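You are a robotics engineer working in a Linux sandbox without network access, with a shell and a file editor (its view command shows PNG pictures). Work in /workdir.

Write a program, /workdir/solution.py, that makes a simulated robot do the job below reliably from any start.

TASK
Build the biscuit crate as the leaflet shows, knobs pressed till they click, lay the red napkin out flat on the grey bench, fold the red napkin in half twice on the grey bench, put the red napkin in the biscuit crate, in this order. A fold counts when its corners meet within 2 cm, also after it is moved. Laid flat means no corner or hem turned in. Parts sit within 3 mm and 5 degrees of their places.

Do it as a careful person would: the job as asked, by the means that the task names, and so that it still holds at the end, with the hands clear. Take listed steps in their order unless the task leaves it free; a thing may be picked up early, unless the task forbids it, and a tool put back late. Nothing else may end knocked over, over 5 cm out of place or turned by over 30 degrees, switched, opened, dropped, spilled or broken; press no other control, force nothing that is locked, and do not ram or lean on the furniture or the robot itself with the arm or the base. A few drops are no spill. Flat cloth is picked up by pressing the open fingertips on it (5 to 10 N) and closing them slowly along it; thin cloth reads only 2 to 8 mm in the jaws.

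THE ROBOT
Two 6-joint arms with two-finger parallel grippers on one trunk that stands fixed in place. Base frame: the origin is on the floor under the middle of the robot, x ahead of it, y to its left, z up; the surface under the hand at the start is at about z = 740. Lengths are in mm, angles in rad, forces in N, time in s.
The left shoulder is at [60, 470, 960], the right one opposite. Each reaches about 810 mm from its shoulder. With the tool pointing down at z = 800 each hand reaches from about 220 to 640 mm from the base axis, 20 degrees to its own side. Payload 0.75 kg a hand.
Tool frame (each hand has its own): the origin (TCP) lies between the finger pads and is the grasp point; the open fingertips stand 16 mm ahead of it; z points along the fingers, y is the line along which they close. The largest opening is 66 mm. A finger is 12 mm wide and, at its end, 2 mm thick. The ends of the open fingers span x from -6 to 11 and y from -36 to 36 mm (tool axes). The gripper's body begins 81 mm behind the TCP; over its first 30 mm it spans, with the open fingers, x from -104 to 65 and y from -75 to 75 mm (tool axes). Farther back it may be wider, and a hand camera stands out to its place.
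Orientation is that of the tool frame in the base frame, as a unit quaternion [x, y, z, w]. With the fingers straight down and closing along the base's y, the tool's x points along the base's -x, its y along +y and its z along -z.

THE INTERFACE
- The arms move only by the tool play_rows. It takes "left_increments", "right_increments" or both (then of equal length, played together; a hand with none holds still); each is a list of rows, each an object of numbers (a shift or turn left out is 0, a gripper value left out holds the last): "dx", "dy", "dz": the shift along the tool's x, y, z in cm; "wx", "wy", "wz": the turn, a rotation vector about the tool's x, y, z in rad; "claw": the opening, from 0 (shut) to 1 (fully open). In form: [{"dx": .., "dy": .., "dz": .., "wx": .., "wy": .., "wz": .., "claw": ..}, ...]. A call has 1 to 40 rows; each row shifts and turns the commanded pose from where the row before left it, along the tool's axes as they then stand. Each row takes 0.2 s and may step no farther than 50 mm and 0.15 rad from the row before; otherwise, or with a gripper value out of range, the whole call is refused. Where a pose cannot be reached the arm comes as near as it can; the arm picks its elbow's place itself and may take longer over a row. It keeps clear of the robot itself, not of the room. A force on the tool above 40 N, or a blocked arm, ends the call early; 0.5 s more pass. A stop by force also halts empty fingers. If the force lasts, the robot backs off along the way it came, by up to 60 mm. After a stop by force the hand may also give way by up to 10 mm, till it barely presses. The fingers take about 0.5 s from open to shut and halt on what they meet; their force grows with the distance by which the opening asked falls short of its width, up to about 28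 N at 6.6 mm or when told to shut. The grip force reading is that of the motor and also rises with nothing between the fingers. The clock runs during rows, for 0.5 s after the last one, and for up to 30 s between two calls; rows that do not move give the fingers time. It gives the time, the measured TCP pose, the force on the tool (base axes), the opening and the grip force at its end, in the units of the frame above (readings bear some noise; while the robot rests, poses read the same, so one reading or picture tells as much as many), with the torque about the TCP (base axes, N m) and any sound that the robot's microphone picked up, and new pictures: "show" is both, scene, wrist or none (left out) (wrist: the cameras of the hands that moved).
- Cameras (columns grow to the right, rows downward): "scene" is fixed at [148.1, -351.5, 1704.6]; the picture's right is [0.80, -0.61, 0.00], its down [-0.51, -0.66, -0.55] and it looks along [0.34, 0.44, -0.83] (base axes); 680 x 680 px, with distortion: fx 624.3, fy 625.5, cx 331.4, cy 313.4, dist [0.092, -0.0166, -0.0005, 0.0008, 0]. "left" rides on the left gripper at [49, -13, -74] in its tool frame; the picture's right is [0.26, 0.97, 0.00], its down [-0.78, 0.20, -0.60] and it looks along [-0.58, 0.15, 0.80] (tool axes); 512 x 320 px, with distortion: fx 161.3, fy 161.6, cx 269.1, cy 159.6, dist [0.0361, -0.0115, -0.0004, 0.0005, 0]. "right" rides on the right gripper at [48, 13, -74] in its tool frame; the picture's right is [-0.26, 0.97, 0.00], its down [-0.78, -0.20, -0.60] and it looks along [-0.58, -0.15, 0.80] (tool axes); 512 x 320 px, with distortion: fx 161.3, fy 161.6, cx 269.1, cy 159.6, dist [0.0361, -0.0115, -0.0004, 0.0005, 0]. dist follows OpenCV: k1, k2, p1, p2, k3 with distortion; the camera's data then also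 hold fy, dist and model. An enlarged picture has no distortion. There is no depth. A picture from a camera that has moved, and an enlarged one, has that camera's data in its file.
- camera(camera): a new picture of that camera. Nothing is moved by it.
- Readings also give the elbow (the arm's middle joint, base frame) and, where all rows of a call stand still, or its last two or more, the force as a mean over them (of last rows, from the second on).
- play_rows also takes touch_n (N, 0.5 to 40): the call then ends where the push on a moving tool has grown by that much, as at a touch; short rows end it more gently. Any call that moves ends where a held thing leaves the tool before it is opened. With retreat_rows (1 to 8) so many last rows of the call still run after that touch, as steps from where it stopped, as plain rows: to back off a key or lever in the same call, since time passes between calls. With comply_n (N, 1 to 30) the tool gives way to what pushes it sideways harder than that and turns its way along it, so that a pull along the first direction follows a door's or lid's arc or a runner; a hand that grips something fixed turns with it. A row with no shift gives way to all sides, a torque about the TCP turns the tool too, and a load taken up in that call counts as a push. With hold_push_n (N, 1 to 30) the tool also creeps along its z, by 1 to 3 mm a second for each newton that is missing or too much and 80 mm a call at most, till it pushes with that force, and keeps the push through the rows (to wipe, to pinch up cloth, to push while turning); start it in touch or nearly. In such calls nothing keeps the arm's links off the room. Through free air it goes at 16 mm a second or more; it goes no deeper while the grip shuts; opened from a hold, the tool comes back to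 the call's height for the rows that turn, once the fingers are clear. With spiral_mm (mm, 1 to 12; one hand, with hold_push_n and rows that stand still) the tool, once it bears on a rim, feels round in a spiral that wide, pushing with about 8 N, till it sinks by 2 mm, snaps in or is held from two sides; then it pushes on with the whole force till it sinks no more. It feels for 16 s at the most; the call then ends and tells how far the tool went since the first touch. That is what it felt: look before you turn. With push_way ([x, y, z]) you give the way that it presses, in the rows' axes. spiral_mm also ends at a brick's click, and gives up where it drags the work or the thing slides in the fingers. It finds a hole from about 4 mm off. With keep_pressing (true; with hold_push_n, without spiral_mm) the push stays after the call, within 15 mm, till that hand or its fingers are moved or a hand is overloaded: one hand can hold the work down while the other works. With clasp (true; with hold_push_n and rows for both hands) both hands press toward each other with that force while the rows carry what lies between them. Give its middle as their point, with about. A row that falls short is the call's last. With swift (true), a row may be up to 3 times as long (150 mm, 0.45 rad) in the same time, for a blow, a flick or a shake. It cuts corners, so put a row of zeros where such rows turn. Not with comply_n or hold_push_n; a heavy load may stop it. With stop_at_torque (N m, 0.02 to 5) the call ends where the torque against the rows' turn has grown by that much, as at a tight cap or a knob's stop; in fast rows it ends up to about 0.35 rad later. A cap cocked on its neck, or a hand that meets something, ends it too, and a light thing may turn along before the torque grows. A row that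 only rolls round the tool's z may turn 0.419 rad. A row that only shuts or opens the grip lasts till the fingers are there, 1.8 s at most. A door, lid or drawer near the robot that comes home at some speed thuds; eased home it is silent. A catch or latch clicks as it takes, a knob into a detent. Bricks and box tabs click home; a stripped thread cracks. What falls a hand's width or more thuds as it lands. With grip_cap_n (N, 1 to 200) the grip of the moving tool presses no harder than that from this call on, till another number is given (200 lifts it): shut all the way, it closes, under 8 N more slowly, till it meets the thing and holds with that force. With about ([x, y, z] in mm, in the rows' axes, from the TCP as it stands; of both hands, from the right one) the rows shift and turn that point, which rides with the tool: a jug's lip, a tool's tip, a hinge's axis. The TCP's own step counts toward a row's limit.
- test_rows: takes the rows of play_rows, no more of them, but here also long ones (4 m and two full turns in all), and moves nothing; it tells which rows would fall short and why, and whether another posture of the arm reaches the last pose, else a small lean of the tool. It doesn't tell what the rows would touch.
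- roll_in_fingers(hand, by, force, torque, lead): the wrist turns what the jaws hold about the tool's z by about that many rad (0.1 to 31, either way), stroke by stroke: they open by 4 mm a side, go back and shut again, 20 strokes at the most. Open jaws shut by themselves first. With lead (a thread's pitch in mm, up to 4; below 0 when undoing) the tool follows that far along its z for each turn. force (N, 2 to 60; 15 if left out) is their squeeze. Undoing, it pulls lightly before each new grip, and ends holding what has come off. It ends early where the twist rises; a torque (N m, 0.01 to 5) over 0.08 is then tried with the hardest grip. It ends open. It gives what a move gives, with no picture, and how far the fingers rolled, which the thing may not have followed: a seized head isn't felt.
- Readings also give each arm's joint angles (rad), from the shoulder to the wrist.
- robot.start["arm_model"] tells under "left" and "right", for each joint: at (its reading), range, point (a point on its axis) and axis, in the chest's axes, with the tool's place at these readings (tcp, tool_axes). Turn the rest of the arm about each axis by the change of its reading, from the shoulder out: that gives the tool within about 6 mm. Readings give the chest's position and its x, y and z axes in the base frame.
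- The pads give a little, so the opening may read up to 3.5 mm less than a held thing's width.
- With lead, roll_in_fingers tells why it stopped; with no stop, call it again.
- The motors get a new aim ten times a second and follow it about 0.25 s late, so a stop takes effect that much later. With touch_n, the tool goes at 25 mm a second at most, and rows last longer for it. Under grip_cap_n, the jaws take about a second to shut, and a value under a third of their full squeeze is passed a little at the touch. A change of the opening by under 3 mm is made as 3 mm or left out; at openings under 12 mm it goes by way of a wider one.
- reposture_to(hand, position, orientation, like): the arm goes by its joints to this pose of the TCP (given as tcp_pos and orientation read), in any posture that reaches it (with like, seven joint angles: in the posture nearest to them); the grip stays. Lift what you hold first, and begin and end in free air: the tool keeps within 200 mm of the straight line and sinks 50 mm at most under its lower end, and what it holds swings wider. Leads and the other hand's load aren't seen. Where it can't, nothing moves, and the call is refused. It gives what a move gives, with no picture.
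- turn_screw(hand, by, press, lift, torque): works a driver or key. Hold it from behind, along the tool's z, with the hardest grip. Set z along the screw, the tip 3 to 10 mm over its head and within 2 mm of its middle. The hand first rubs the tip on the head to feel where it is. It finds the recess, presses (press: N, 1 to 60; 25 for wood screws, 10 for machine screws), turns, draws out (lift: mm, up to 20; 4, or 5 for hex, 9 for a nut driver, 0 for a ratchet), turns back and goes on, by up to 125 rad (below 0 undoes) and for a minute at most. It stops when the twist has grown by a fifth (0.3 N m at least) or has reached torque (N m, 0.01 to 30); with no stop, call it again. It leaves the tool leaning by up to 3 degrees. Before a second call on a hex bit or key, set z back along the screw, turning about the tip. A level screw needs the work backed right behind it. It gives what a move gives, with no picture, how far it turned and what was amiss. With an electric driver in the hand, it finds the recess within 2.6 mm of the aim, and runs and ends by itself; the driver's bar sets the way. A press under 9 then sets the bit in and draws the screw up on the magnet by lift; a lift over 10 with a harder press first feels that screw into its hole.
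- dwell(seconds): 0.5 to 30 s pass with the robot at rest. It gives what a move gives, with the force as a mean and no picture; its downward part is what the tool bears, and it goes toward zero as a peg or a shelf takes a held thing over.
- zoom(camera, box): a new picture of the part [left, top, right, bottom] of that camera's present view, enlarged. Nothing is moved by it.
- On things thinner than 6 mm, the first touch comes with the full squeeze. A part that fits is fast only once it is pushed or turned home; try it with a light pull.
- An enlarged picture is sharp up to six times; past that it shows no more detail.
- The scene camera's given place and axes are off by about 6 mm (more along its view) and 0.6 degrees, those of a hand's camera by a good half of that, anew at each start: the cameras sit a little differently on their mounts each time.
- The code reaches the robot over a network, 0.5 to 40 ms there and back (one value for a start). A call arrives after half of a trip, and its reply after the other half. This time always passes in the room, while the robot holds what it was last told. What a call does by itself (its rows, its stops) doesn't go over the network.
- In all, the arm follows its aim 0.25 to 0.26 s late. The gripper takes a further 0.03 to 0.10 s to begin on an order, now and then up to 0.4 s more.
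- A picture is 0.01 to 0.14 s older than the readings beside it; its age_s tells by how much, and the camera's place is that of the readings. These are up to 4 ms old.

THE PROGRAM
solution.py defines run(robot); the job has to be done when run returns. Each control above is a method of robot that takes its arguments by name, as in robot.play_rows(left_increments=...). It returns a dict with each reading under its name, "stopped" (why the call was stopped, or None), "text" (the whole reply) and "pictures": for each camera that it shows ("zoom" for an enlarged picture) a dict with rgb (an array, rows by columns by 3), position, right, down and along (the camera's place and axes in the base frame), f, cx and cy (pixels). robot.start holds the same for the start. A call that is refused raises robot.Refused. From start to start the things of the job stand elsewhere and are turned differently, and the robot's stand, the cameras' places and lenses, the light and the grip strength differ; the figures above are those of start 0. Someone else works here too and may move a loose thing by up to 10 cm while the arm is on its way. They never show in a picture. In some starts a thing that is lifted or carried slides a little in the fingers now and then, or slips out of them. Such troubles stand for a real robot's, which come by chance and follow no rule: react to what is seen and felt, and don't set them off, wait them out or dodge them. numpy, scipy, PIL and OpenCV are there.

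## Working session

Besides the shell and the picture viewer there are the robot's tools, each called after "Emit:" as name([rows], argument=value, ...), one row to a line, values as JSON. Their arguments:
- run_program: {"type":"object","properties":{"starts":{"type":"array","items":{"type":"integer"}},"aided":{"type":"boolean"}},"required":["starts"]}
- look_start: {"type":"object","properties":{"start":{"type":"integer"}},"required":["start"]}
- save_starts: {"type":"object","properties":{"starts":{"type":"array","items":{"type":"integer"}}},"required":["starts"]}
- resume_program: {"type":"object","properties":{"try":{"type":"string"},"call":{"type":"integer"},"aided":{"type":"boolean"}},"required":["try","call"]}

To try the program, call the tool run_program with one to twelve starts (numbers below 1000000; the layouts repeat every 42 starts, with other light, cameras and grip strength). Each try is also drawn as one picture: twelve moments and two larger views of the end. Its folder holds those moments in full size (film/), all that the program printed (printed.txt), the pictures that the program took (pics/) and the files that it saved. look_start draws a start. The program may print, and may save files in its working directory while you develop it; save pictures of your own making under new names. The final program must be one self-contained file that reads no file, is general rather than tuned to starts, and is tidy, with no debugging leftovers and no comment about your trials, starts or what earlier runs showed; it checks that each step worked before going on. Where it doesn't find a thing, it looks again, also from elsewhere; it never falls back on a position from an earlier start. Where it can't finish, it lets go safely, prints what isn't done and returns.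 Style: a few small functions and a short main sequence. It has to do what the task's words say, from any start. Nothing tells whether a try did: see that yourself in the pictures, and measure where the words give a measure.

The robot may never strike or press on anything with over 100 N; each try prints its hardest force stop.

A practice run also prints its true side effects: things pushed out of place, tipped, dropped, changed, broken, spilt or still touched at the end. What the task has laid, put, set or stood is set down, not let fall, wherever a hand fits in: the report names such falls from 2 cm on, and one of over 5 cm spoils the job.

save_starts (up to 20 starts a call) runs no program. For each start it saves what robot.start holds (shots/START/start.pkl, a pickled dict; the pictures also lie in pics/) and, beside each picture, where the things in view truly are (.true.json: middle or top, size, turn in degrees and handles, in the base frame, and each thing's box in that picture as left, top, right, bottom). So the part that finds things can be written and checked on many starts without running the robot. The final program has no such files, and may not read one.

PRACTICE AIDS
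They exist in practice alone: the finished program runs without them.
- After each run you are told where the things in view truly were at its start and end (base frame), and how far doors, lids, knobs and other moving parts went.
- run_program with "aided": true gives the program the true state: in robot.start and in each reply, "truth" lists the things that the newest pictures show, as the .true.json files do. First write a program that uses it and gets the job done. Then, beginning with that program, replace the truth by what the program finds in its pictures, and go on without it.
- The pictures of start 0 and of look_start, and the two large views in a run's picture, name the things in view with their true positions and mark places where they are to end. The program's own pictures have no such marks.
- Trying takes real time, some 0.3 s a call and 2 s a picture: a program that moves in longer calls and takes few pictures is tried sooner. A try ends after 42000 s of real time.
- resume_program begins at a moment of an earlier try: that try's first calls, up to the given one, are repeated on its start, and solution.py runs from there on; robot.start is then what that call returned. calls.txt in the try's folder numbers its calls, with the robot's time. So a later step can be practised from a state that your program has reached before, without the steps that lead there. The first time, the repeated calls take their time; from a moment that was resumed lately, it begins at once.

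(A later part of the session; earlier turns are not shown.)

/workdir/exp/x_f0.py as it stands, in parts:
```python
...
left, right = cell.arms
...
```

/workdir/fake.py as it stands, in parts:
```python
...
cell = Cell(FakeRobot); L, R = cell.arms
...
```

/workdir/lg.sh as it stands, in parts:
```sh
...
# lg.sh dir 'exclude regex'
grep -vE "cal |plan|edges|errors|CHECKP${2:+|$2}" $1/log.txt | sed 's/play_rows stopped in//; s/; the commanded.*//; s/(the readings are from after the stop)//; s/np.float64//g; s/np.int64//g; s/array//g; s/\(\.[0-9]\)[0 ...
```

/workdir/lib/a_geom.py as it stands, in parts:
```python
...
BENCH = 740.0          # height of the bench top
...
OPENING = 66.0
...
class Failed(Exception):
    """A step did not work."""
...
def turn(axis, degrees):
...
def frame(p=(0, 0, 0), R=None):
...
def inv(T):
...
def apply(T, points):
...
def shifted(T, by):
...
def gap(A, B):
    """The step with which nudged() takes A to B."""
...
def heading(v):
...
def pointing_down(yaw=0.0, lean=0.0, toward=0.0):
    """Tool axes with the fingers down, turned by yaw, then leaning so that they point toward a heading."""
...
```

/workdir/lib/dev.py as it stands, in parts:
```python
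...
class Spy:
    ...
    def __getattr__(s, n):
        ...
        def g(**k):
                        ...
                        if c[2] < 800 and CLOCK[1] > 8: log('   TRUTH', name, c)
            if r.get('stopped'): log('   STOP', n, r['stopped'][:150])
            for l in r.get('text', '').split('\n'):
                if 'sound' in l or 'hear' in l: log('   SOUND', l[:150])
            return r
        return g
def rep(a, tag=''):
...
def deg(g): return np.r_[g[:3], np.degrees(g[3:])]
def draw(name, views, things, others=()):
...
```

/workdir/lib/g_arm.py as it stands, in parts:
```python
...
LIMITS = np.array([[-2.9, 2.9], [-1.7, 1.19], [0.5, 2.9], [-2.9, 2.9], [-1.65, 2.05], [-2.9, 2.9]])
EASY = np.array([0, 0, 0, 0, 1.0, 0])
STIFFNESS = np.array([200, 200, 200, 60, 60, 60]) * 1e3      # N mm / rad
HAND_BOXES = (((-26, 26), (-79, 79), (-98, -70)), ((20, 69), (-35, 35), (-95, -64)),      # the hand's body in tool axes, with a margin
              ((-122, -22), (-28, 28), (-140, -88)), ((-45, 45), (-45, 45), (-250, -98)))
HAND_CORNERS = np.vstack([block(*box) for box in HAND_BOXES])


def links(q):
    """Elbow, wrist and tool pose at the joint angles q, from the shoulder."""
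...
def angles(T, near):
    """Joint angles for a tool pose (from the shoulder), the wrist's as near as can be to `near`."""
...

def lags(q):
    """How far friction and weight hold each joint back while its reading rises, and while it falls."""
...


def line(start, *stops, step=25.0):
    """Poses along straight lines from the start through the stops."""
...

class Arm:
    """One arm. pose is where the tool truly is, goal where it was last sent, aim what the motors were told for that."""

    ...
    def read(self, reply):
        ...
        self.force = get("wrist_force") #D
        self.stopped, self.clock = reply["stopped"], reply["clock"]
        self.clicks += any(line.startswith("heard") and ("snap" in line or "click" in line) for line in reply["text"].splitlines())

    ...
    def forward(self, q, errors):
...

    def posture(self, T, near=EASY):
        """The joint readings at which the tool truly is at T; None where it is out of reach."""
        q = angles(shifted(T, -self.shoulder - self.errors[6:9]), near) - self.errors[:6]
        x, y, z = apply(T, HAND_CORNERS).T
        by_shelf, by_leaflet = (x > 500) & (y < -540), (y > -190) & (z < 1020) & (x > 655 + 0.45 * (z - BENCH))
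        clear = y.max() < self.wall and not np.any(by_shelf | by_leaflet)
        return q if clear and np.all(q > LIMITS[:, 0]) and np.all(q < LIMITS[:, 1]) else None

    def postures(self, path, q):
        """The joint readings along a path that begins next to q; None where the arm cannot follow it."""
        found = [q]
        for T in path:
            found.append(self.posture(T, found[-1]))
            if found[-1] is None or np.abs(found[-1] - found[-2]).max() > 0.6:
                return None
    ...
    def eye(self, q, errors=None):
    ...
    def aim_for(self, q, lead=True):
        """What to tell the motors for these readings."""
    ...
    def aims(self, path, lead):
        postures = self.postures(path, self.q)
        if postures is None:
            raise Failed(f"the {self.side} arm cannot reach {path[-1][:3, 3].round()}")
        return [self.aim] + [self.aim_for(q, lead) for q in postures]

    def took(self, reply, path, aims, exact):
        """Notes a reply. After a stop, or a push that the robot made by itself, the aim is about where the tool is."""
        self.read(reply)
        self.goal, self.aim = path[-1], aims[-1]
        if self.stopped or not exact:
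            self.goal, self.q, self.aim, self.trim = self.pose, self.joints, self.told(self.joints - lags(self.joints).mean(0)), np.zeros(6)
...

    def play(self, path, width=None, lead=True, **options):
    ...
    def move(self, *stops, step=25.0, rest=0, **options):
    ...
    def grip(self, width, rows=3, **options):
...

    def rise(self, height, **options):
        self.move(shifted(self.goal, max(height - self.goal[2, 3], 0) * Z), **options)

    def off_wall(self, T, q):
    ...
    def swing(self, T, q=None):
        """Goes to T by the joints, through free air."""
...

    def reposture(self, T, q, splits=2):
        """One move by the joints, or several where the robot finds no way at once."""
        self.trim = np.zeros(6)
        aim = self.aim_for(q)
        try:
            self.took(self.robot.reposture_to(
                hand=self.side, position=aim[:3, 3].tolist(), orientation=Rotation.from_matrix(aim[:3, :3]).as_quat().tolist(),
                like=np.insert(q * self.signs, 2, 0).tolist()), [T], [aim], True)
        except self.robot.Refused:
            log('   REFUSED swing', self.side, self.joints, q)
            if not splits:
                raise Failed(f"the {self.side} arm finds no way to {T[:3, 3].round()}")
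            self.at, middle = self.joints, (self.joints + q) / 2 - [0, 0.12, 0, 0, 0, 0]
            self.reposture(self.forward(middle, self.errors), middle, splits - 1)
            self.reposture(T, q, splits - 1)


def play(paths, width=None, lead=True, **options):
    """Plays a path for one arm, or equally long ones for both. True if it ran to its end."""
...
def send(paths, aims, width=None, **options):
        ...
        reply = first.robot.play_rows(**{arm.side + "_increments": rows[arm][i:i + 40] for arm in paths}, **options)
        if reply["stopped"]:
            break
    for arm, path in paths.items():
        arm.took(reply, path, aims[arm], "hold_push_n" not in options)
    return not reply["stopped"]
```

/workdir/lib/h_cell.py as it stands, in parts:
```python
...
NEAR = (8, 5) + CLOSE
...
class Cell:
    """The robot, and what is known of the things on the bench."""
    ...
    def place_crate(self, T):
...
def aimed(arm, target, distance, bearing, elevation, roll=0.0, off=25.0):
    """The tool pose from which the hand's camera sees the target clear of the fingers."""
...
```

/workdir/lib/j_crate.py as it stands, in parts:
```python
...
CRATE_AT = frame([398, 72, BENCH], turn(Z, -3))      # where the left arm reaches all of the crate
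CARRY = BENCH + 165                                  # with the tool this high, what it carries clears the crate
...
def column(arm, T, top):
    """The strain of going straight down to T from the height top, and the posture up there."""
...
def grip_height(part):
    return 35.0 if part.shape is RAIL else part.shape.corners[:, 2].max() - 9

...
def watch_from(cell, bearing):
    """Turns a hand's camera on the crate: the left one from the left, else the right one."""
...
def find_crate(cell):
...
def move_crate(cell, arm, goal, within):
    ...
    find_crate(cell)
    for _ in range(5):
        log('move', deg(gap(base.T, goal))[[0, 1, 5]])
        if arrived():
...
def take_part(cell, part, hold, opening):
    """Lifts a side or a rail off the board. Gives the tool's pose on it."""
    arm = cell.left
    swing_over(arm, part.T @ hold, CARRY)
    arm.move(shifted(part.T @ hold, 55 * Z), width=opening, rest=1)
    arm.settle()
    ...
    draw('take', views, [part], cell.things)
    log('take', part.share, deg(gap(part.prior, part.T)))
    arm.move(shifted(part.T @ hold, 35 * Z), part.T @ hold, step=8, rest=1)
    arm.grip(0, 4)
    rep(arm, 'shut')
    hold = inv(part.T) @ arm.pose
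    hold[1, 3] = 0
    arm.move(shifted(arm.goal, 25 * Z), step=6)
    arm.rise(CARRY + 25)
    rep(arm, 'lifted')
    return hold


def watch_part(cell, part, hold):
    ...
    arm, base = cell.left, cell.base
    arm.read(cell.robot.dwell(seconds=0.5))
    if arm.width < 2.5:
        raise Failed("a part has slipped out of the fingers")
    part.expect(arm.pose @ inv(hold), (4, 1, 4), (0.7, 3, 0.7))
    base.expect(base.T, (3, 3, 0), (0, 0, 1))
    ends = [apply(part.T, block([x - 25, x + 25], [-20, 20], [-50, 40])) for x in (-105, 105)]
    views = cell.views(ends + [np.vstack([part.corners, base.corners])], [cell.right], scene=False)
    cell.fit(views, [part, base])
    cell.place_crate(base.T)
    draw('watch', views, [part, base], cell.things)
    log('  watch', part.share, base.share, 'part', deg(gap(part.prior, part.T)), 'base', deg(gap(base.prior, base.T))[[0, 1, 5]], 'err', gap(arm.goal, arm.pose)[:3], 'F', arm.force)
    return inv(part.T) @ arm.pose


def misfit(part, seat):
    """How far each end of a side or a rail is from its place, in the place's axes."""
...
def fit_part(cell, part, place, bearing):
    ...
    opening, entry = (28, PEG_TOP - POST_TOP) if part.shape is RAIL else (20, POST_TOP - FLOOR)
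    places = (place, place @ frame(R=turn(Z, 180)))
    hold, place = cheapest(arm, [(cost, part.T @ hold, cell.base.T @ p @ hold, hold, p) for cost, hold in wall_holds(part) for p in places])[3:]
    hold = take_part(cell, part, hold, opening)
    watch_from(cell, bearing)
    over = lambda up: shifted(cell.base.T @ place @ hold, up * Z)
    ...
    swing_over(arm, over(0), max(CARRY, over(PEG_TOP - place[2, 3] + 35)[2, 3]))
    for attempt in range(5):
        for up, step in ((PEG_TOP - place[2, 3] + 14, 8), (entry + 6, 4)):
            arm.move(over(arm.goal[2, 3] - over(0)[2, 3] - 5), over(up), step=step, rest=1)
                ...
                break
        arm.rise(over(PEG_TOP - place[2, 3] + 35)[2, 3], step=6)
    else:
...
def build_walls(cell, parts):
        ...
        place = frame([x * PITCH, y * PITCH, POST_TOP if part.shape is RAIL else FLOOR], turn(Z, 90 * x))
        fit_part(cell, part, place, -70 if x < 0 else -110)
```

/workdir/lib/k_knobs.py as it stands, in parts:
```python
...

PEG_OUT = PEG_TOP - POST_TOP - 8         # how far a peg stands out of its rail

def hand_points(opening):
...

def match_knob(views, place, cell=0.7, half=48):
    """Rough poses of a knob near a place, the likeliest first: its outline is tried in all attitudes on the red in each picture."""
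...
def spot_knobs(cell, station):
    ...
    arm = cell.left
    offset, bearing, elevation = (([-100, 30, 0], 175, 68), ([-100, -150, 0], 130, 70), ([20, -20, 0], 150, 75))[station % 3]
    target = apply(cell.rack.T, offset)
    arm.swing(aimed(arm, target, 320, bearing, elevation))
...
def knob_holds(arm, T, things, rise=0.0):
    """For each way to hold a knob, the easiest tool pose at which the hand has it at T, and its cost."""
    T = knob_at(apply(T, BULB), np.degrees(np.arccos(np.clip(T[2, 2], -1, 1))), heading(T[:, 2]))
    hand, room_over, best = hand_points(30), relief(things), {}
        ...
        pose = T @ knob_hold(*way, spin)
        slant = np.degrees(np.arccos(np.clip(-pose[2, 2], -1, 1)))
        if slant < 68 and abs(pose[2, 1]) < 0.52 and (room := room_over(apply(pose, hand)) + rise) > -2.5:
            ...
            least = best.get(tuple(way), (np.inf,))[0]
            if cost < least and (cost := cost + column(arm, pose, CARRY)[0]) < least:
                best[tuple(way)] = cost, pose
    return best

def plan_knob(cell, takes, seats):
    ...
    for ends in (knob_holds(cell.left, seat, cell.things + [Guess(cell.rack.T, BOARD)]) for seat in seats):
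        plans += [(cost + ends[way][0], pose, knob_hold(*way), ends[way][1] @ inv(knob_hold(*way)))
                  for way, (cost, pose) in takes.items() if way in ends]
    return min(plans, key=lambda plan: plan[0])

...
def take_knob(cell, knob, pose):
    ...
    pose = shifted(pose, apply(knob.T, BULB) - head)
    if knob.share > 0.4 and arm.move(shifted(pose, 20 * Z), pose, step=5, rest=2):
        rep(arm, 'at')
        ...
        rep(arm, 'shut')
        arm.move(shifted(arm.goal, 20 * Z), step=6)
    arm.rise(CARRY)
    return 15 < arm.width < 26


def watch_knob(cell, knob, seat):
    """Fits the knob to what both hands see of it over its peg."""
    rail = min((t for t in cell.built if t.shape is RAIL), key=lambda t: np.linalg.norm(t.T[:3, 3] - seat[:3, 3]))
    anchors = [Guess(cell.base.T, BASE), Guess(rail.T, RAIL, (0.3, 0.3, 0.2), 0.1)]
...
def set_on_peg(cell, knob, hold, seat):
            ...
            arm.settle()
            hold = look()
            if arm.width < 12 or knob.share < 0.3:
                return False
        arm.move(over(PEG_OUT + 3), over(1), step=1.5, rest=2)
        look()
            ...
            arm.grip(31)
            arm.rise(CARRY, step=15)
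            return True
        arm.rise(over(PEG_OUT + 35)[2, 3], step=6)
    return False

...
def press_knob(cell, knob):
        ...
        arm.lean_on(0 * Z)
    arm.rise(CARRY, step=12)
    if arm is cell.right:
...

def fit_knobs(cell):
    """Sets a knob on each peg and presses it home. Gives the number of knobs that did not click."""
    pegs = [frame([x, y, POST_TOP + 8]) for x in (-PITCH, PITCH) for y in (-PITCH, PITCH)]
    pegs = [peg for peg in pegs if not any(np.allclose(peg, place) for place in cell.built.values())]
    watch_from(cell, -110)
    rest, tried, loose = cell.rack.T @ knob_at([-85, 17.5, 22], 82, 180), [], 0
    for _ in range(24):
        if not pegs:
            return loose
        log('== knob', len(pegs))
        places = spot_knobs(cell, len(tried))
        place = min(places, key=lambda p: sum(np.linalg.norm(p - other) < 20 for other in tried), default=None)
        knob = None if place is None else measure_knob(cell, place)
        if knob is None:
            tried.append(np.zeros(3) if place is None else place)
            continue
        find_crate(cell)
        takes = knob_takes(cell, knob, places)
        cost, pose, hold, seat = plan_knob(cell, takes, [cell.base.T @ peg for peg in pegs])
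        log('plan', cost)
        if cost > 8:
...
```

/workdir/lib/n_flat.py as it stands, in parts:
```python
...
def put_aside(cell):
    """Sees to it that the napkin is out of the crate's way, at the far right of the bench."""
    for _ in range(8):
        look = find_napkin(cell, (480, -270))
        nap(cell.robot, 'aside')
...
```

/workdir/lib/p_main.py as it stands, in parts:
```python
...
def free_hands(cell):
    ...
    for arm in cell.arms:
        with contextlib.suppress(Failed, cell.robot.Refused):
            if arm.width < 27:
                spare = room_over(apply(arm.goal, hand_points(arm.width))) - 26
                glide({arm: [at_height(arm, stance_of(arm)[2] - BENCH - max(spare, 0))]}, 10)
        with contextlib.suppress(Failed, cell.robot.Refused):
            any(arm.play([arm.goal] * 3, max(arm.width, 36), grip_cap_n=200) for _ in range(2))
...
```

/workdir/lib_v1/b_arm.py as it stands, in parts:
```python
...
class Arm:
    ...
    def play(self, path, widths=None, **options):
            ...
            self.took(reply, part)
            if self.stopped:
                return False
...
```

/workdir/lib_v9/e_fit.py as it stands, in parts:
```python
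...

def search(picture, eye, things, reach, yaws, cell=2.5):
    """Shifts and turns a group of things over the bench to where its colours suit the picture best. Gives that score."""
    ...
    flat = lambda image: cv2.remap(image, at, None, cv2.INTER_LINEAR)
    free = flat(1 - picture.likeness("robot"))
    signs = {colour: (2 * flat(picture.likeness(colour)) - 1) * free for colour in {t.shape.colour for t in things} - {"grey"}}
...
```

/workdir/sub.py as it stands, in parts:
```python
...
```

```bash
cd /workdir; cp -r lib lib_v10; cat > tmp/ed.py <<'EOF'
from sub import sub
sub('g_arm.py',
('''HAND_CORNERS = np.vstack([block(*box) for box in HAND_BOXES])
''', '''HAND_CORNERS = np.vstack([block(*box) for box in HAND_BOXES])
HAND_BALLS = np.array([[-87, 0, -116, 41], [-2, -26, -75, 62], [-2, 26, -75, 62], [41, 0, -86, 36], [0, 0, -172, 53]])
'''),
('''def lags(q):''', '''def off_trunk(q):
    """How far the hand, as balls (middle and radius), stays from the trunk and from the foot of its arm."""
    x, y, z = apply(links(q)[2], HAND_BALLS[:, :3]).T
    outside = (x - 109, z + 135), (np.hypot(x, y) - 103, z + 81), (np.hypot(x, y) - 74, z + 37)
    return (np.linalg.norm(np.maximum(outside, 0), axis=1) - HAND_BALLS[:, 3]).min()


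def lags(q):'''),
('''        self.stopped, self.clock = reply["stopped"], reply["clock"]
''', '''        self.stopped, self.clock = reply["stopped"] or "out of reach" * ("out of reach" in reply["text"]), reply["clock"]
'''),
('''    def posture(self, T, near=EASY):
        """The joint readings at which the tool truly is at T; None where it is out of reach."""
        q = angles(shifted(T, -self.shoulder - self.errors[6:9]), near) - self.errors[:6]
        x, y, z = apply(T, HAND_CORNERS).T
        by_shelf, by_leaflet = (x > 500) & (y < -540), (y > -190) & (z < 1020) & (x > 655 + 0.45 * (z - BENCH))
        clear = y.max() < self.wall and not np.any(by_shelf | by_leaflet)
        return q if clear and np.all(q > LIMITS[:, 0]) and np.all(q < LIMITS[:, 1]) else None

    def postures(self, path, q):
        """The joint readings along a path that begins next to q; None where the arm cannot follow it."""
        found = [q]
        for T in path:
            found.append(self.posture(T, found[-1]))
''', '''    def posture(self, T, near=EASY, slack=0.0):
        """The joint readings at which the tool truly is at T; None where it is out of reach.
        Plans keep a margin, of which a move may use some (slack, mm) for its corrections."""
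        q = angles(shifted(T, -self.shoulder - self.errors[6:9]), near) - self.errors[:6]
        x, y, z = apply(T, HAND_CORNERS).T
        by_shelf, by_leaflet = (x > 500) & (y < -540 - slack), (y > -190) & (z < 1020) & (x > 655 + slack + 0.45 * (z - BENCH))
        clear = y.max() < self.wall + slack and not np.any(by_shelf | by_leaflet)
        within = np.all(np.abs(q - LIMITS.mean(1)) < np.ptp(LIMITS, axis=1) / 2 + 0.012 * slack)
        return q if clear and within and (x.min() > 220 or off_trunk(q) > 6 - 2 * slack) else None

    def postures(self, path, q, slack=0.0):
        """The joint readings along a path that begins next to q; None where the arm cannot follow it."""
        found = [q]
        for T in path:
            found.append(self.posture(T, found[-1], slack))
'''),
('''        postures = self.postures(path, self.q)
        if postures is None:
            raise''', '''        postures = self.postures(path, self.q, SLACK)
        if postures is None:
            raise'''),
('''EASY = np''', '''SLACK = 10.0
EASY = np'''),
('''    def rise(self, height, **options):
        self.move(shifted(self.goal, max(height - self.goal[2, 3], 0) * Z), **options)
''', '''    def rise(self, height, step=25.0):
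        """Goes straight up as far as the arm can, and the rest of the way by raising its upper arm."""
        path = [self.goal] + line(self.goal, shifted(self.goal, max(height - self.goal[2, 3], 0) * Z), step=step)
        while len(path) > 1 and self.postures(path, self.q, SLACK) is None:
            path.pop()
        q = (self.postures(path, self.q, SLACK) or [self.q])[-1]
        while path[-1][2, 3] < height - 3 and q[1] > LIMITS[1, 0]:
            q = q - [0, step / 600, 0, 0, 0, 0]
            path.append(self.forward(q, self.errors))
        self.play(path[1:] or path)
'''),
('''    def reposture(self, T, q, splits=2):
        """One move by the joints, or several where the robot finds no way at once."""
        self.trim = np.zeros(6)
        aim = self.aim_for(q)
        try:
            self.took(self.robot.reposture_to(
                hand=self.side, position=aim[:3, 3].tolist(), orientation=Rotation.from_matrix(aim[:3, :3]).as_quat().tolist(),
                like=np.insert(q * self.signs, 2, 0).tolist()), [T], [aim], True)
        except self.robot.Refused:
            log('   REFUSED swing', self.side, self.joints, q)
            if not splits:
                raise Failed(f"the {self.side} arm finds no way to {T[:3, 3].round()}")
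            self.at, middle = self.joints, (self.joints + q) / 2 - [0, 0.12, 0, 0, 0, 0]
            self.reposture(self.forward(middle, self.errors), middle, splits - 1)
            self.reposture(T, q, splits - 1)
''', '''    def reposture(self, T, q):
        """One move by the joints or, where the robot finds no way at once, several that turn the wrist high over the bench."""
        if not self.by_joints(T, q):
            for wrist in np.linspace(self.joints[3:], q[3:], 5):
                high = np.r_[0.6 * self.signs[0], -0.1, 1.9, wrist]
                self.by_joints(self.forward(high, self.errors), high)
            if not self.by_joints(T, q):
                raise Failed(f"the {self.side} arm finds no way to {T[:3, 3].round()}")

    def by_joints(self, T, q):
        before, self.trim = (self.q, self.at, self.way), np.zeros(6)
        aim = self.aim_for(q)
        try:
            self.took(self.robot.reposture_to(
                hand=self.side, position=aim[:3, 3].tolist(), orientation=Rotation.from_matrix(aim[:3, :3]).as_quat().tolist(),
                like=np.insert(q * self.signs, 2, 0).tolist()), [T], [aim], True)
        except self.robot.Refused as reason:
            log('   REFUSED swing', self.side, self.joints, q, str(reason)[:90])
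            self.q, self.at, self.way = before
            return False
        return True
'''),
('''        if reply["stopped"]:
            break
    for arm, path in paths.items():
        arm.took(reply, path, aims[arm], "hold_push_n" not in options)
    return not reply["stopped"]''', '''        if stop_in(reply):
            break
    for arm, path in paths.items():
        arm.took(reply, path, aims[arm])
    return not stop_in(reply)'''),
('''reply["stopped"] or "out of reach" * ("out of reach" in reply["text"]), reply["clock"]''', '''stop_in(reply), reply["clock"]'''),
('''class Arm:''', '''def stop_in(reply):
    """Why a call ended early, if it did."""
    return reply["stopped"] or ("out of reach" if "out of reach" in reply["text"] else None)


class Arm:'''),
('''    def took(self, reply, path, aims, exact):
        """Notes a reply. After a stop, or a push that the robot made by itself, the aim is about where the tool is."""''',
'''    def took(self, reply, path, aims):
        """Notes a reply. After a stop the aim is about where the tool is."""'''),
('if self.stopped or not exact:', 'if self.stopped:'),
('[T], [aim], True)', '[T], [aim])'),
)
sub('dev.py', ('''            if r.get('stopped'): log('   STOP', n, r['stopped'][:150])
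''', '''            if r.get('stopped'): log('   STOP', n, r['stopped'][:150])
            for l in r.get('text', '').split('\\n'):
                if 'out of reach' in l: log('   SHORT', l[:200])
'''))
sub('e_fit.py',
('def search(picture, eye, things, reach, yaws, cell=2.5):', 'def search(picture, eye, things, reach, yaws, others=(), cell=2.5):'),
('free = flat(1 - picture.likeness("robot"))', 'free = flat((1 - picture.likeness("robot")) * (paint(others, lambda p: picture.project(p, eye), eye, tuple(picture.size)) < 0))'))
sub('j_crate.py',
('return 35.0 if part.shape is RAIL else part.shape.corners[:, 2].max() - 9', 'return 32.0 if part.shape is RAIL else part.shape.corners[:, 2].max() - 14'),
('''    log('take', part.share, deg(gap(part.prior, part.T)))
    arm.move(shifted(part.T @ hold, 35 * Z), part.T @ hold, step=8, rest=1)
''', '''    log('take', part.share, deg(gap(part.prior, part.T)))
    if part.share < 0.2:
        part.T = part.prior
        raise Failed("a side or a rail is not where it was")
    arm.move(shifted(part.T @ hold, 40 * Z), part.T @ hold, step=8, rest=1)
'''),
('arm.move(shifted(part.T @ hold, 55 * Z), width=opening, rest=1)', 'arm.move(shifted(part.T @ hold, 60 * Z), width=opening, rest=1)'),
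('''    arm.move(shifted(arm.goal, 25 * Z), step=6)
    arm.rise(CARRY + 25)
    rep(arm, 'lifted')
    return hold
''', '''    arm.rise(arm.goal[2, 3] + 25, 6)
    arm.rise(CARRY + 25)
    rep(arm, 'lifted')
    check_grip(arm)
    return hold


def check_grip(arm):
    arm.read(arm.robot.dwell(seconds=0.5))
    if arm.width < 2.5:
        raise Failed("a part has slipped out of the fingers")


def best_fit(cell, views, part, starts, shift, tilt, enough=1.0):
    """Fits a part from each of some poses till one fit is good enough, and keeps the best."""
    fits = []
    for T in starts:
        cell.fit([(picture, Guess(eye.T, None, 0.5, 0.1)) for picture, eye in views], [part.expect(T, shift, tilt)], (14,) + NEAR)
        fits.append((part.share, part.T))
        if part.share > enough:
            break
    log('   best fit', [round(f[0], 2) for f in fits])
    share, part.T = max(fits, key=lambda pair: pair[0])
    return share


def find_part(cell, part, places):
    """Looks for a side or a rail that has been moved or has fallen: at each of some places, and then round them."""
    arm, alike = cell.left, [thing for thing in cell.things if thing is not part and thing.shape.colour == part.shape.colour]
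    for T, wide in [(T, wide) for wide in (False, True) for T in places]:
        arm.swing(aimed(arm, T[:3, 3], 330, heading(arm.shoulder - T[:3, 3]), 62))
        arm.grip(OPENING, 1)
        views, starts = cell.views([T[:3, 3] + block(*[np.multiply([-1, 1], 140 + 90 * wide)] * 2, [20])], [arm]), []
        for tilt in (0, 30, -30) + (90, -90) * wide:
            part.T = T @ frame(R=turn(X, tilt))
            if wide:
                search(views[1][0], views[1][1].T, [part], 130, range(-90, 90, 5), alike)
            starts += [part.T] + [part.T @ frame(20 * Z, turn(Y, slant)) for slant in (-11, 0, 11) if not wide and not tilt]
        share = best_fit(cell, views, part, starts, 8, (12, 4, 4), 0.55)
        draw('find', views, [part], cell.things)
        log('find part', share, part.T[:3, 3], part.T[:3, 2])
        if share > 0.3:
            return
    raise Failed("a side or a rail is not to be seen")
'''),
('''    arm.read(cell.robot.dwell(seconds=0.5))
    if arm.width < 2.5:
        raise Failed("a part has slipped out of the fingers")
    part.expect(arm.pose @ inv(hold), (4, 1, 4), (0.7, 3, 0.7))
    base.expect(base.T, (3, 3, 0), (0, 0, 1))
    ends = [apply(part.T, block([x - 25, x + 25], [-20, 20], [-50, 40])) for x in (-105, 105)]
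    views = cell.views(ends + [np.vstack([part.corners, base.corners])], [cell.right], scene=False)
    cell.fit(views, [part, base])
    cell.place_crate(base.T)
''', '''    check_grip(arm)
    part.T = arm.pose @ inv(hold)
    ends = [apply(part.T, block([x - 25, x + 25], [-20, 20], [-50, 40])) for x in (-105, 105)]
    views = cell.views(ends + [np.vstack([part.corners, base.corners])], [cell.right], scene=False)
    fit_both = lambda: cell.fit(views, [part.expect(part.T, (4, 1, 4), (0.7, 3, 0.7)), base.expect(base.T, (3, 3, 0), (0, 0, 1))])
    fit_both()
    if part.share < 0.4:                 # it may have slid in the fingers
        slides = [frame(hold[:3, 3] - down * Z, turn(Y, twist)) @ frame(-hold[:3, 3]) for down in (0, 12, 22) for twist in (0, -12, 12, -24, 24)]
        if best_fit(cell, views, part, [part.prior @ slide for slide in slides], (6, 1, 6), (0.7, 5, 0.7), 0.5) < 0.2:
            part.T = arm.pose @ inv(hold)
        fit_both()
    cell.place_crate(base.T)
    if base.share < 0.25:
        find_crate(cell)
'''),
('''    places = (place, place @ frame(R=turn(Z, 180)))
''', '''    places = (place, place @ frame(R=turn(Z, 180)))
    if part.T[2, 2] < 0.7:
        raise Failed("a side or a rail has fallen over")
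'''),
('    for attempt in range(5):\n        for up, step in ((PEG_TOP', '    for _ in range(8):\n        for up, step in ((PEG_TOP'),
('arm.rise(over(PEG_TOP - place[2, 3] + 35)[2, 3], step=6)', 'arm.rise(over(PEG_TOP - place[2, 3] + 35)[2, 3], 6)'),
('''        fit_part(cell, part, place, -70 if x < 0 else -110)
''', '''        haunts = part.T, cell.base.T @ place
        persist(cell, lambda _: fit_part(cell, part, place, -70 if x < 0 else -110), 4, lambda _: find_part(cell, part, haunts))
'''),
)
sub('k_knobs.py',
('''    offset, bearing, elevation = (([-100, 30, 0], 175, 68), ([-100, -150, 0], 130, 70), ([20, -20, 0], 150, 75))[station % 3]
''', '''    offset, bearing, elevation = STATIONS[station % len(STATIONS)]
'''),
('''PEG_OUT = PEG_TOP''', '''STATIONS = (([-100, 30, 0], 175, 68), ([-100, -150, 0], 130, 70), ([20, -20, 0], 150, 75), ([-60, -320, 0], 130, 80))    # from the board
PEG_OUT = PEG_TOP'''),
('''            if cost < least and (cost := cost + column(arm, pose, CARRY)[0]) < least:
                best[tuple(way)] = cost, pose
''', '''            if cost < least and cost + (way_up := column(arm, pose, CARRY))[0] < least:
                best[tuple(way)] = cost + way_up[0], pose, way_up[1]
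'''),
('''at which the hand has it at T, and its cost."""''', '''at which the hand has it at T: its cost, the pose, and the posture above it."""'''),
('''        plans += [(cost + ends[way][0], pose, knob_hold(*way), ends[way][1] @ inv(knob_hold(*way)))
                  for way, (cost, pose) in takes.items() if way in ends]
''', '''        plans += [(cost + ends[way][0] + 0.3 * np.abs(q - ends[way][2]).max() + cell.chance.uniform(0, 0.4),
                   pose, knob_hold(*way), ends[way][1] @ inv(knob_hold(*way))) for way, (cost, pose, q) in takes.items() if way in ends]
'''),
('''        arm.move(shifted(arm.goal, 20 * Z), step=6)
    arm.rise(CARRY)
''', '''        arm.rise(arm.goal[2, 3] + 20, 6)
    arm.rise(CARRY)
'''),
('if knob.share > 0.4 and arm.move(', 'if knob.share > 0.3 and arm.move('),
('''    """Fits the knob to what both hands see of it over its peg."""''', '''    """Fits the knob to what both hands see of it over its peg. False if it, or the crate, is not to be seen there."""'''),
(''''F', arm.force)


def set_on_peg''', ''''F', arm.force)
    return knob.share > 0.2 and max(anchor.share for anchor in anchors) > 0.25


def set_on_peg'''),
('''    arm = cell.left
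    log('  peg\'''', '''    arm = cell.left #D
    log('  peg\''''),
('''        watch_knob(cell, knob, seat)
        return inv(knob.T) @ arm.pose
''', '''        return watch_knob(cell, knob, seat) and arm.width > 12
'''),
('''            hold = look()
            if arm.width < 12 or knob.share < 0.3:
                return False
''', '''            if not look():
                return False
            hold = inv(knob.T) @ arm.pose
'''),
('    for attempt in range(5):\n        for up, step in ((PEG_OUT', '    for _ in range(5):\n        for up, step in ((PEG_OUT'),
('arm.rise(CARRY, step=15)\n            return True', 'arm.rise(CARRY, 15)\n            return True'),
('arm.rise(over(PEG_OUT + 35)[2, 3], step=6)', 'arm.rise(over(PEG_OUT + 35)[2, 3], 6)'),
('arm.rise(CARRY, step=12)', 'arm.rise(CARRY, 12)'),
('''    arm.rise(CARRY, step=15)


def fit_knobs''', '''    arm.rise(CARRY, 15)


def shift_knob(cell, knob, takes, places):
    """Lays a knob that cannot be taken for a peg on the empty board, where it can: on its side if possible, else as it lies now."""
    spots = [apply(cell.rack.T, [-85, y, 22]) for y in (17.5, -25, 55)]
    spot = next((spot for spot in spots if all(np.linalg.norm((spot - place)[:2]) > 38 for place in places)), spots[0])
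    plan = plan_knob(cell, takes, [knob_at(spot, 82, 180)])
    log('plan rest', plan[0])
    if plan[0] > 9:
        tilt = np.degrees(np.arccos(np.clip(knob.T[2, 2], -1, 1)))
        plan = min(plan, plan_knob(cell, takes, [knob_at(spot + 7 * (tilt < 45) * Z, tilt, toward) for toward in (0, 90, 180, 270)]), key=lambda p: p[0])
        log('plan same', plan[0])
    cost, pose, hold, seat = plan
    if cost < np.inf and take_knob(cell, knob, pose):
        lay_knob(cell, seat @ hold)


def fit_knob(cell, knob, places, pegs):
    """Brings a knob on to one of the pegs, or to a better place for that. True if it is on."""
    takes = knob_takes(cell, knob, places)
    cost, pose, hold, seat = plan_knob(cell, takes, [cell.base.T @ peg for peg in pegs])
    log('plan', cost)
    if cost > 8.5:
        return shift_knob(cell, knob, takes, places)
    if not take_knob(cell, knob, pose):
        return False
    log('seat', seat[:3, 3], 'tool', (seat @ hold)[:3, 2], (seat @ hold)[:3, 0])
    with contextlib.suppress(Failed):
        if set_on_peg(cell, knob, hold, seat):
            cell.built[knob] = min(pegs, key=lambda peg: np.linalg.norm(apply(cell.base.T, peg[:3, 3]) - seat[:3, 3]))
            cell.things.append(knob)
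            cell.place_crate(cell.base.T)
            return True
    cell.left.rise(CARRY)
    if cell.left.width > 12:
        lay_knob(cell, pose)


def fit_knobs'''),
)
s = open('lib/k_knobs.py').read()
s = s[:s.index('def fit_knobs')] + '''def fit_knobs(cell):
    """Sets a knob on each peg and presses it home. Gives the number of knobs that did not click."""
    pegs, tried, loose = [frame([x, y, POST_TOP + 8]) for x in (-PITCH, PITCH) for y in (-PITCH, PITCH)], [], 0
    watch_from(cell, -110)
    for _ in range(20):
        pegs = [peg for peg in pegs if not any(np.allclose(peg, place) for place in cell.built.values())]
        if not pegs:
            return loose
        log('== knob', len(pegs))
        places, clicks = spot_knobs(cell, len(tried)), cell.left.clicks
        place = min(places, key=lambda p: sum(np.linalg.norm(p - other) < 20 for other in tried), default=None)
        knob = None if place is None else measure_knob(cell, place)
        find_crate(cell)
        if knob is None or not fit_knob(cell, knob, places, pegs):
            tried.append(np.zeros(3) if place is None else place)
        elif not (cell.left.clicks > clicks or any(press_knob(cell, knob) for _ in range(3))):
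            log('NO CLICK')
            loose += 1
    raise Failed("not all knobs are on")
'''
open('lib/k_knobs.py', 'w').write(s)
sub('p_main.py', ('''        with contextlib.suppress(Failed, cell.robot.Refused):
            if arm.width < 27:
                spare = room_over(apply(arm.goal, hand_points(arm.width))) - 26
                glide({arm: [at_height(arm, stance_of(arm)[2] - BENCH - max(spare, 0))]}, 10)
''', '''        for elsewhere in (False, True):
            with contextlib.suppress(Failed, cell.robot.Refused):
                if 1 < arm.width < 27 and arm.squeeze > 0.25:
                    if elsewhere:
                        arm.swing(frame([400, 330 * side_of(arm), CARRY + 25], pointing_down()))
                    spare = room_over(apply(arm.goal, hand_points(arm.width))) - 26
                    glide({arm: [at_height(arm, stance_of(arm)[2] - BENCH - max(spare, 0))]}, 10)
                break
'''))
EOF
python3 tmp/ed.py; grep -n "hold_push_n\|\.rise(.*step=" lib/*.py; cat fake.py | head -20; cat > tmp/t6.py <<'EOF'
exec(open('mock.py').read())
import time
log = lambda *a: None
r=Mock(3); c=Cell(r); r.bind(c); c.base=Guess(CRATE_AT,BASE); c.rack = Guess(frame([475,352.5,748]), RACK); c.rack.T = frame([475, 352.5 + 17.5 - 17.5, 748]) ; c.things=[c.base, c.rack]
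for sh,x,y in ((CREAM,1,0),(RED,-1,0),(GREEN,0,1),(GREEN,0,-1),(RAIL,0,1),(RAIL,0,-1)):
    t=Guess(np.eye(4),sh); c.things.append(t); c.built[t]=frame([x*PITCH,y*PITCH,POST_TOP if sh is RAIL else FLOOR],turn(Z,90*x))
c.place_crate(CRATE_AT)
things = c.things + [Guess(c.rack.T, BOARD)]
pegs = [CRATE_AT @ frame([x, y, POST_TOP + 8]) for x in (-PITCH, PITCH) for y in (-PITCH, PITCH)]
t=time.time(); ends = [knob_holds(c.left, p, things) for p in pegs]; print(time.time()-t, [len(e) for e in ends])
spot = apply(c.rack.T, [-85, 17.5, 22]); rest = knob_holds(c.left, knob_at(spot, 82, 180), things)
cost = lambda a, b: min([np.inf] + [a[w][0] + b[w][0] + 0.3*np.abs(a[w][2]-b[w][2]).max() for w in a if w in b])
print('rest->pegs', [round(cost(rest, e), 1) for e in ends])
for tilt in (98, 163):
  for h in (0, 90, 180, 270):
    k = knob_holds(c.left, knob_at(spot, tilt, h), things); print('at rest', tilt, h, [round(cost(k, e), 1) for e in ends], round(cost(k, rest), 1))
for p in ([258, 330], [265, 470], [275, 250]):
    for tilt, hs in ((82, (0, 90, 135, 180, 225, 270)), (163, (0,))):
        for h in hs:
            k = knob_holds(c.left, knob_at([*p, 751], tilt, h), things, 2)
            print(p, tilt, h, len(k), [round(cost(k, e), 1) for e in ends], 'rest', round(cost(k, rest), 1), 'any', round(min([np.inf] + [v[0] for v in k.values()]), 1))
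EOF
python3 tmp/t6.py 2>&1 | sed 's/np.float64//g'
```

```text
exec(open('load.py').read())
class FakeRobot:
    start = pickle.load(open('shots/3/start.pkl','rb'))
cell = Cell(FakeRobot); L, R = cell.arms
cell.room_over = relief([])
4.127695083618164 [48, 48, 28, 48]
rest->pegs [5.0, 5.0, 5.1, 4.9]
at rest 98 0 [5.4, 5.5, 7.8, 5.4] 2.9
at rest 98 90 [5.5, 5.3, 5.9, 5.5] 1.3
at rest 98 180 [6.4, 6.3, 6.9, 6.4] 0.8
at rest 98 270 [5.4, 5.7, 5.7, 5.3] 1.4
at rest 163 0 [inf, inf, inf, inf] 9.1
at rest 163 90 [inf, inf, inf, inf] 4.6
at rest 163 180 [inf, inf, inf, inf] 5.1
at rest 163 270 [inf, inf, inf, inf] 4.6
[258, 330] 82 0 31 [3.8, 3.8, 3.6, 3.8] rest 1.6 any 0.2
[258, 330] 82 90 53 [4.2, 4.3, 4.2, 4.5] rest 1.2 any 0.6
[258, 330] 82 135 39 [7.2, 7.0, 8.5, 7.1] rest 0.6 any 0.1
[258, 330] 82 180 29 [inf, inf, inf, inf] rest 0.6 any 0.2
[258, 330] 82 225 40 [5.8, 5.8, 7.7, 6.7] rest 1.1 any 0.3
[258, 330] 82 270 50 [4.4, 4.9, 4.6, 4.4] rest 1.4 any 0.6
[258, 330] 163 0 27 [inf, inf, inf, inf] rest 9.4 any 0.2
[265, 470] 82 0 29 [3.7, 3.8, 3.6, 3.7] rest 2.6 any 0.2
[265, 470] 82 90 41 [4.8, 4.6, 6.6, 4.8] rest 1.4 any 0.5
[265, 470] 82 135 35 [6.4, 6.3, 9.5, 10.1] rest 0.9 any 0.3
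[265, 470] 82 180 28 [inf, inf, inf, inf] rest 0.6 any 0.1
[265, 470] 82 225 43 [5.7, 5.8, 7.1, 5.9] rest 0.8 any 0.3
[265, 470] 82 270 42 [3.7, 3.9, 3.7, 3.7] rest 1.2 any 0.6
[265, 470] 163 0 17 [inf, inf, inf, inf] rest 10.1 any 0.2
[275, 250] 82 0 31 [4.2, 4.3, 4.7, 4.2] rest 1.4 any 0.1
[275, 250] 82 90 42 [4.2, 3.9, 4.1, 4.2] rest 0.7 any 0.1
[275, 250] 82 135 32 [7.1, 6.9, 8.1, 7.1] rest 0.4 any 0.1
[275, 250] 82 180 31 [6.1, 6.2, 9.3, 10.3] rest 0.5 any 0.1
[275, 250] 82 225 34 [inf, inf, inf, inf] rest 0.9 any 0.3
[275, 250] 82 270 41 [8.3, 8.5, 12.2, 8.3] rest 1.2 any 0.1
[275, 250] 163 0 34 [inf, inf, inf, inf] rest 8.7 any 0.1
```

```bash
cd /workdir; python3 - <<'EOF'
from sub import sub
sub('k_knobs.py', ('''    plan = plan_knob(cell, takes, [knob_at(spot, 82, 180)])
    log('plan rest', plan[0])
    if plan[0] > 9:
        tilt = np.degrees(np.arccos(np.clip(knob.T[2, 2], -1, 1)))
        plan = min(plan, plan_knob(cell, takes, [knob_at(spot + 7 * (tilt < 45) * Z, tilt, toward) for toward in (0, 90, 180, 270)]), key=lambda p: p[0])
        log('plan same', plan[0])
    cost, pose, hold, seat = plan
    if cost''', '''    for tilt in (82, tilt_of(knob.T)):
        cost, pose, hold, seat = plan_knob(cell, takes, [knob_at(spot + 7 * (tilt < 45) * Z, tilt, toward) for toward in (90, 180, 270)])
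        log('plan rest', tilt, cost)
        if cost < 8.5:
            break
    if cost'''),
('''def match_knob(''', '''def tilt_of(T):
    return np.degrees(np.arccos(np.clip(T[2, 2], -1, 1)))


def match_knob('''),
('knob_at(apply(T, BULB), np.degrees(np.arccos(np.clip(T[2, 2], -1, 1))), heading', 'knob_at(apply(T, BULB), tilt_of(T), heading'),
('slant = np.degrees(np.arccos(np.clip(-pose[2, 2], -1, 1)))', 'slant = 180 - tilt_of(pose)'))
EOF
cat > exp/asm.py <<'EOF'


PATIENCE = 1000.0
def run(robot):
    robot = Spy(robot); cell = Cell(robot)
    try:
        build_crate(cell); log('BUILT'); print('built')
    except (Failed, robot.Refused) as reason:
        print(f"Not done: {reason}."); log('FAILED', reason)
    free_hands(cell)
EOF
./mk.sh exp/asm.py; python3 -m pyflakes solution.py 2>&1 | head; cat > tmp/t7.py <<'EOF'
exec(open('mock.py').read())
c = fresh(); a = c.left
a.swing(frame([560, -10, 800], pointing_down(0, 35, -40))); a.rise(1100, 15); print(a.goal[:3,3])
a.swing(frame([400, 200, 800], pointing_down())); a.rise(900); print(a.goal[:3,3]); a.rise(800); print(a.goal[:3,3])
for arm in c.arms:
    print(arm.forward(np.r_[0.6 * arm.signs[0], -0.1, 1.9, 0, 1, 0], arm.errors)[:3,3], links(np.r_[0.6 * arm.signs[0], -0.1, 1.9, 0, 1, 0])[1] + arm.shoulder)
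free_hands(c)
EOF
python3 tmp/t7.py
```

```text
python3.13: No module named pyflakes
[ 549.44    0.41 1102.57]
[400. 200. 900.]
[400. 200. 900.]
[ 380.56  250.59 1007.93] [ 325.32  288.38 1196.18]
[ 380.56 -250.79 1007.93] [ 325.32 -288.58 1196.18]
```

```bash
cd /workdir; ls; wc -l lib/*.py solution.py; cat exp/asm.py; cat exp/full.py; cat mk.sh
```

```text
exp
exp0.py
fake.py
last.sh
lastn.sh
lg.sh
lib
lib_v1
lib_v10
lib_v2
lib_v3
lib_v4
lib_v5
lib_v6
lib_v7
lib_v8
lib_v9
lk.py
load.py
mk.sh
mock.py
montage.py
pics
runs
shots
show.py
solution.py
start0
strip.py
sub.py
t1.py
t10.py
t11.py
t12.py
t13.py
t14.py
t15.py
t16.py
t17.py
t18.py
t19.py
t2.py
t20.py
t21.py
t22.py
t23.py
t24.py
t25.py
t3.py
t4.py
t5.py
t6.py
t7.py
t8.py
t9.py
tmp
    81 lib/a_geom.py
    38 lib/base0.py
    84 lib/c_eye.py
    65 lib/d_shape.py
   117 lib/dev.py
   178 lib/e_fit.py
    35 lib/f_parts.py
   272 lib/g_arm.py
   100 lib/h_cell.py
    30 lib/i_find.py
   265 lib/j_crate.py
   317 lib/k_knobs.py
   188 lib/l_napkin.py
   264 lib/m_hold.py
   233 lib/n_flat.py
   130 lib/o_fold.py
    81 lib/p_main.py
  2450 solution.py
  4928 total


PATIENCE = 1000.0
def run(robot):
    robot = Spy(robot); cell = Cell(robot)
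    try:
        build_crate(cell); log('BUILT'); print('built')
    except (Failed, robot.Refused) as reason:
        print(f"Not done: {reason}."); log('FAILED', reason)
    free_hands(cell)


PATIENCE = 2000.0; P['oracle'] = 24; PEEK[0] = False
_build, _peek = build_crate, peek
def build_crate(cell):
    try: _build(cell)
    except (Failed, cell.robot.Refused) as e:
        log('BUILD FAILED', e); print('BUILD FAILED', e); free_hands(cell)
_fold = fold
def fold(cell, layers):
    PEEK[0] = True
    try: _fold(cell, layers)
    finally: PEEK[0] = False
#!/bin/bash
# usage: mk.sh exp-file
cd /workdir; cat lib/[a-z]_*.py lib/dev.py "$@" > solution.py; python3 -c "import ast;ast.parse(open('solution.py').read())"
```

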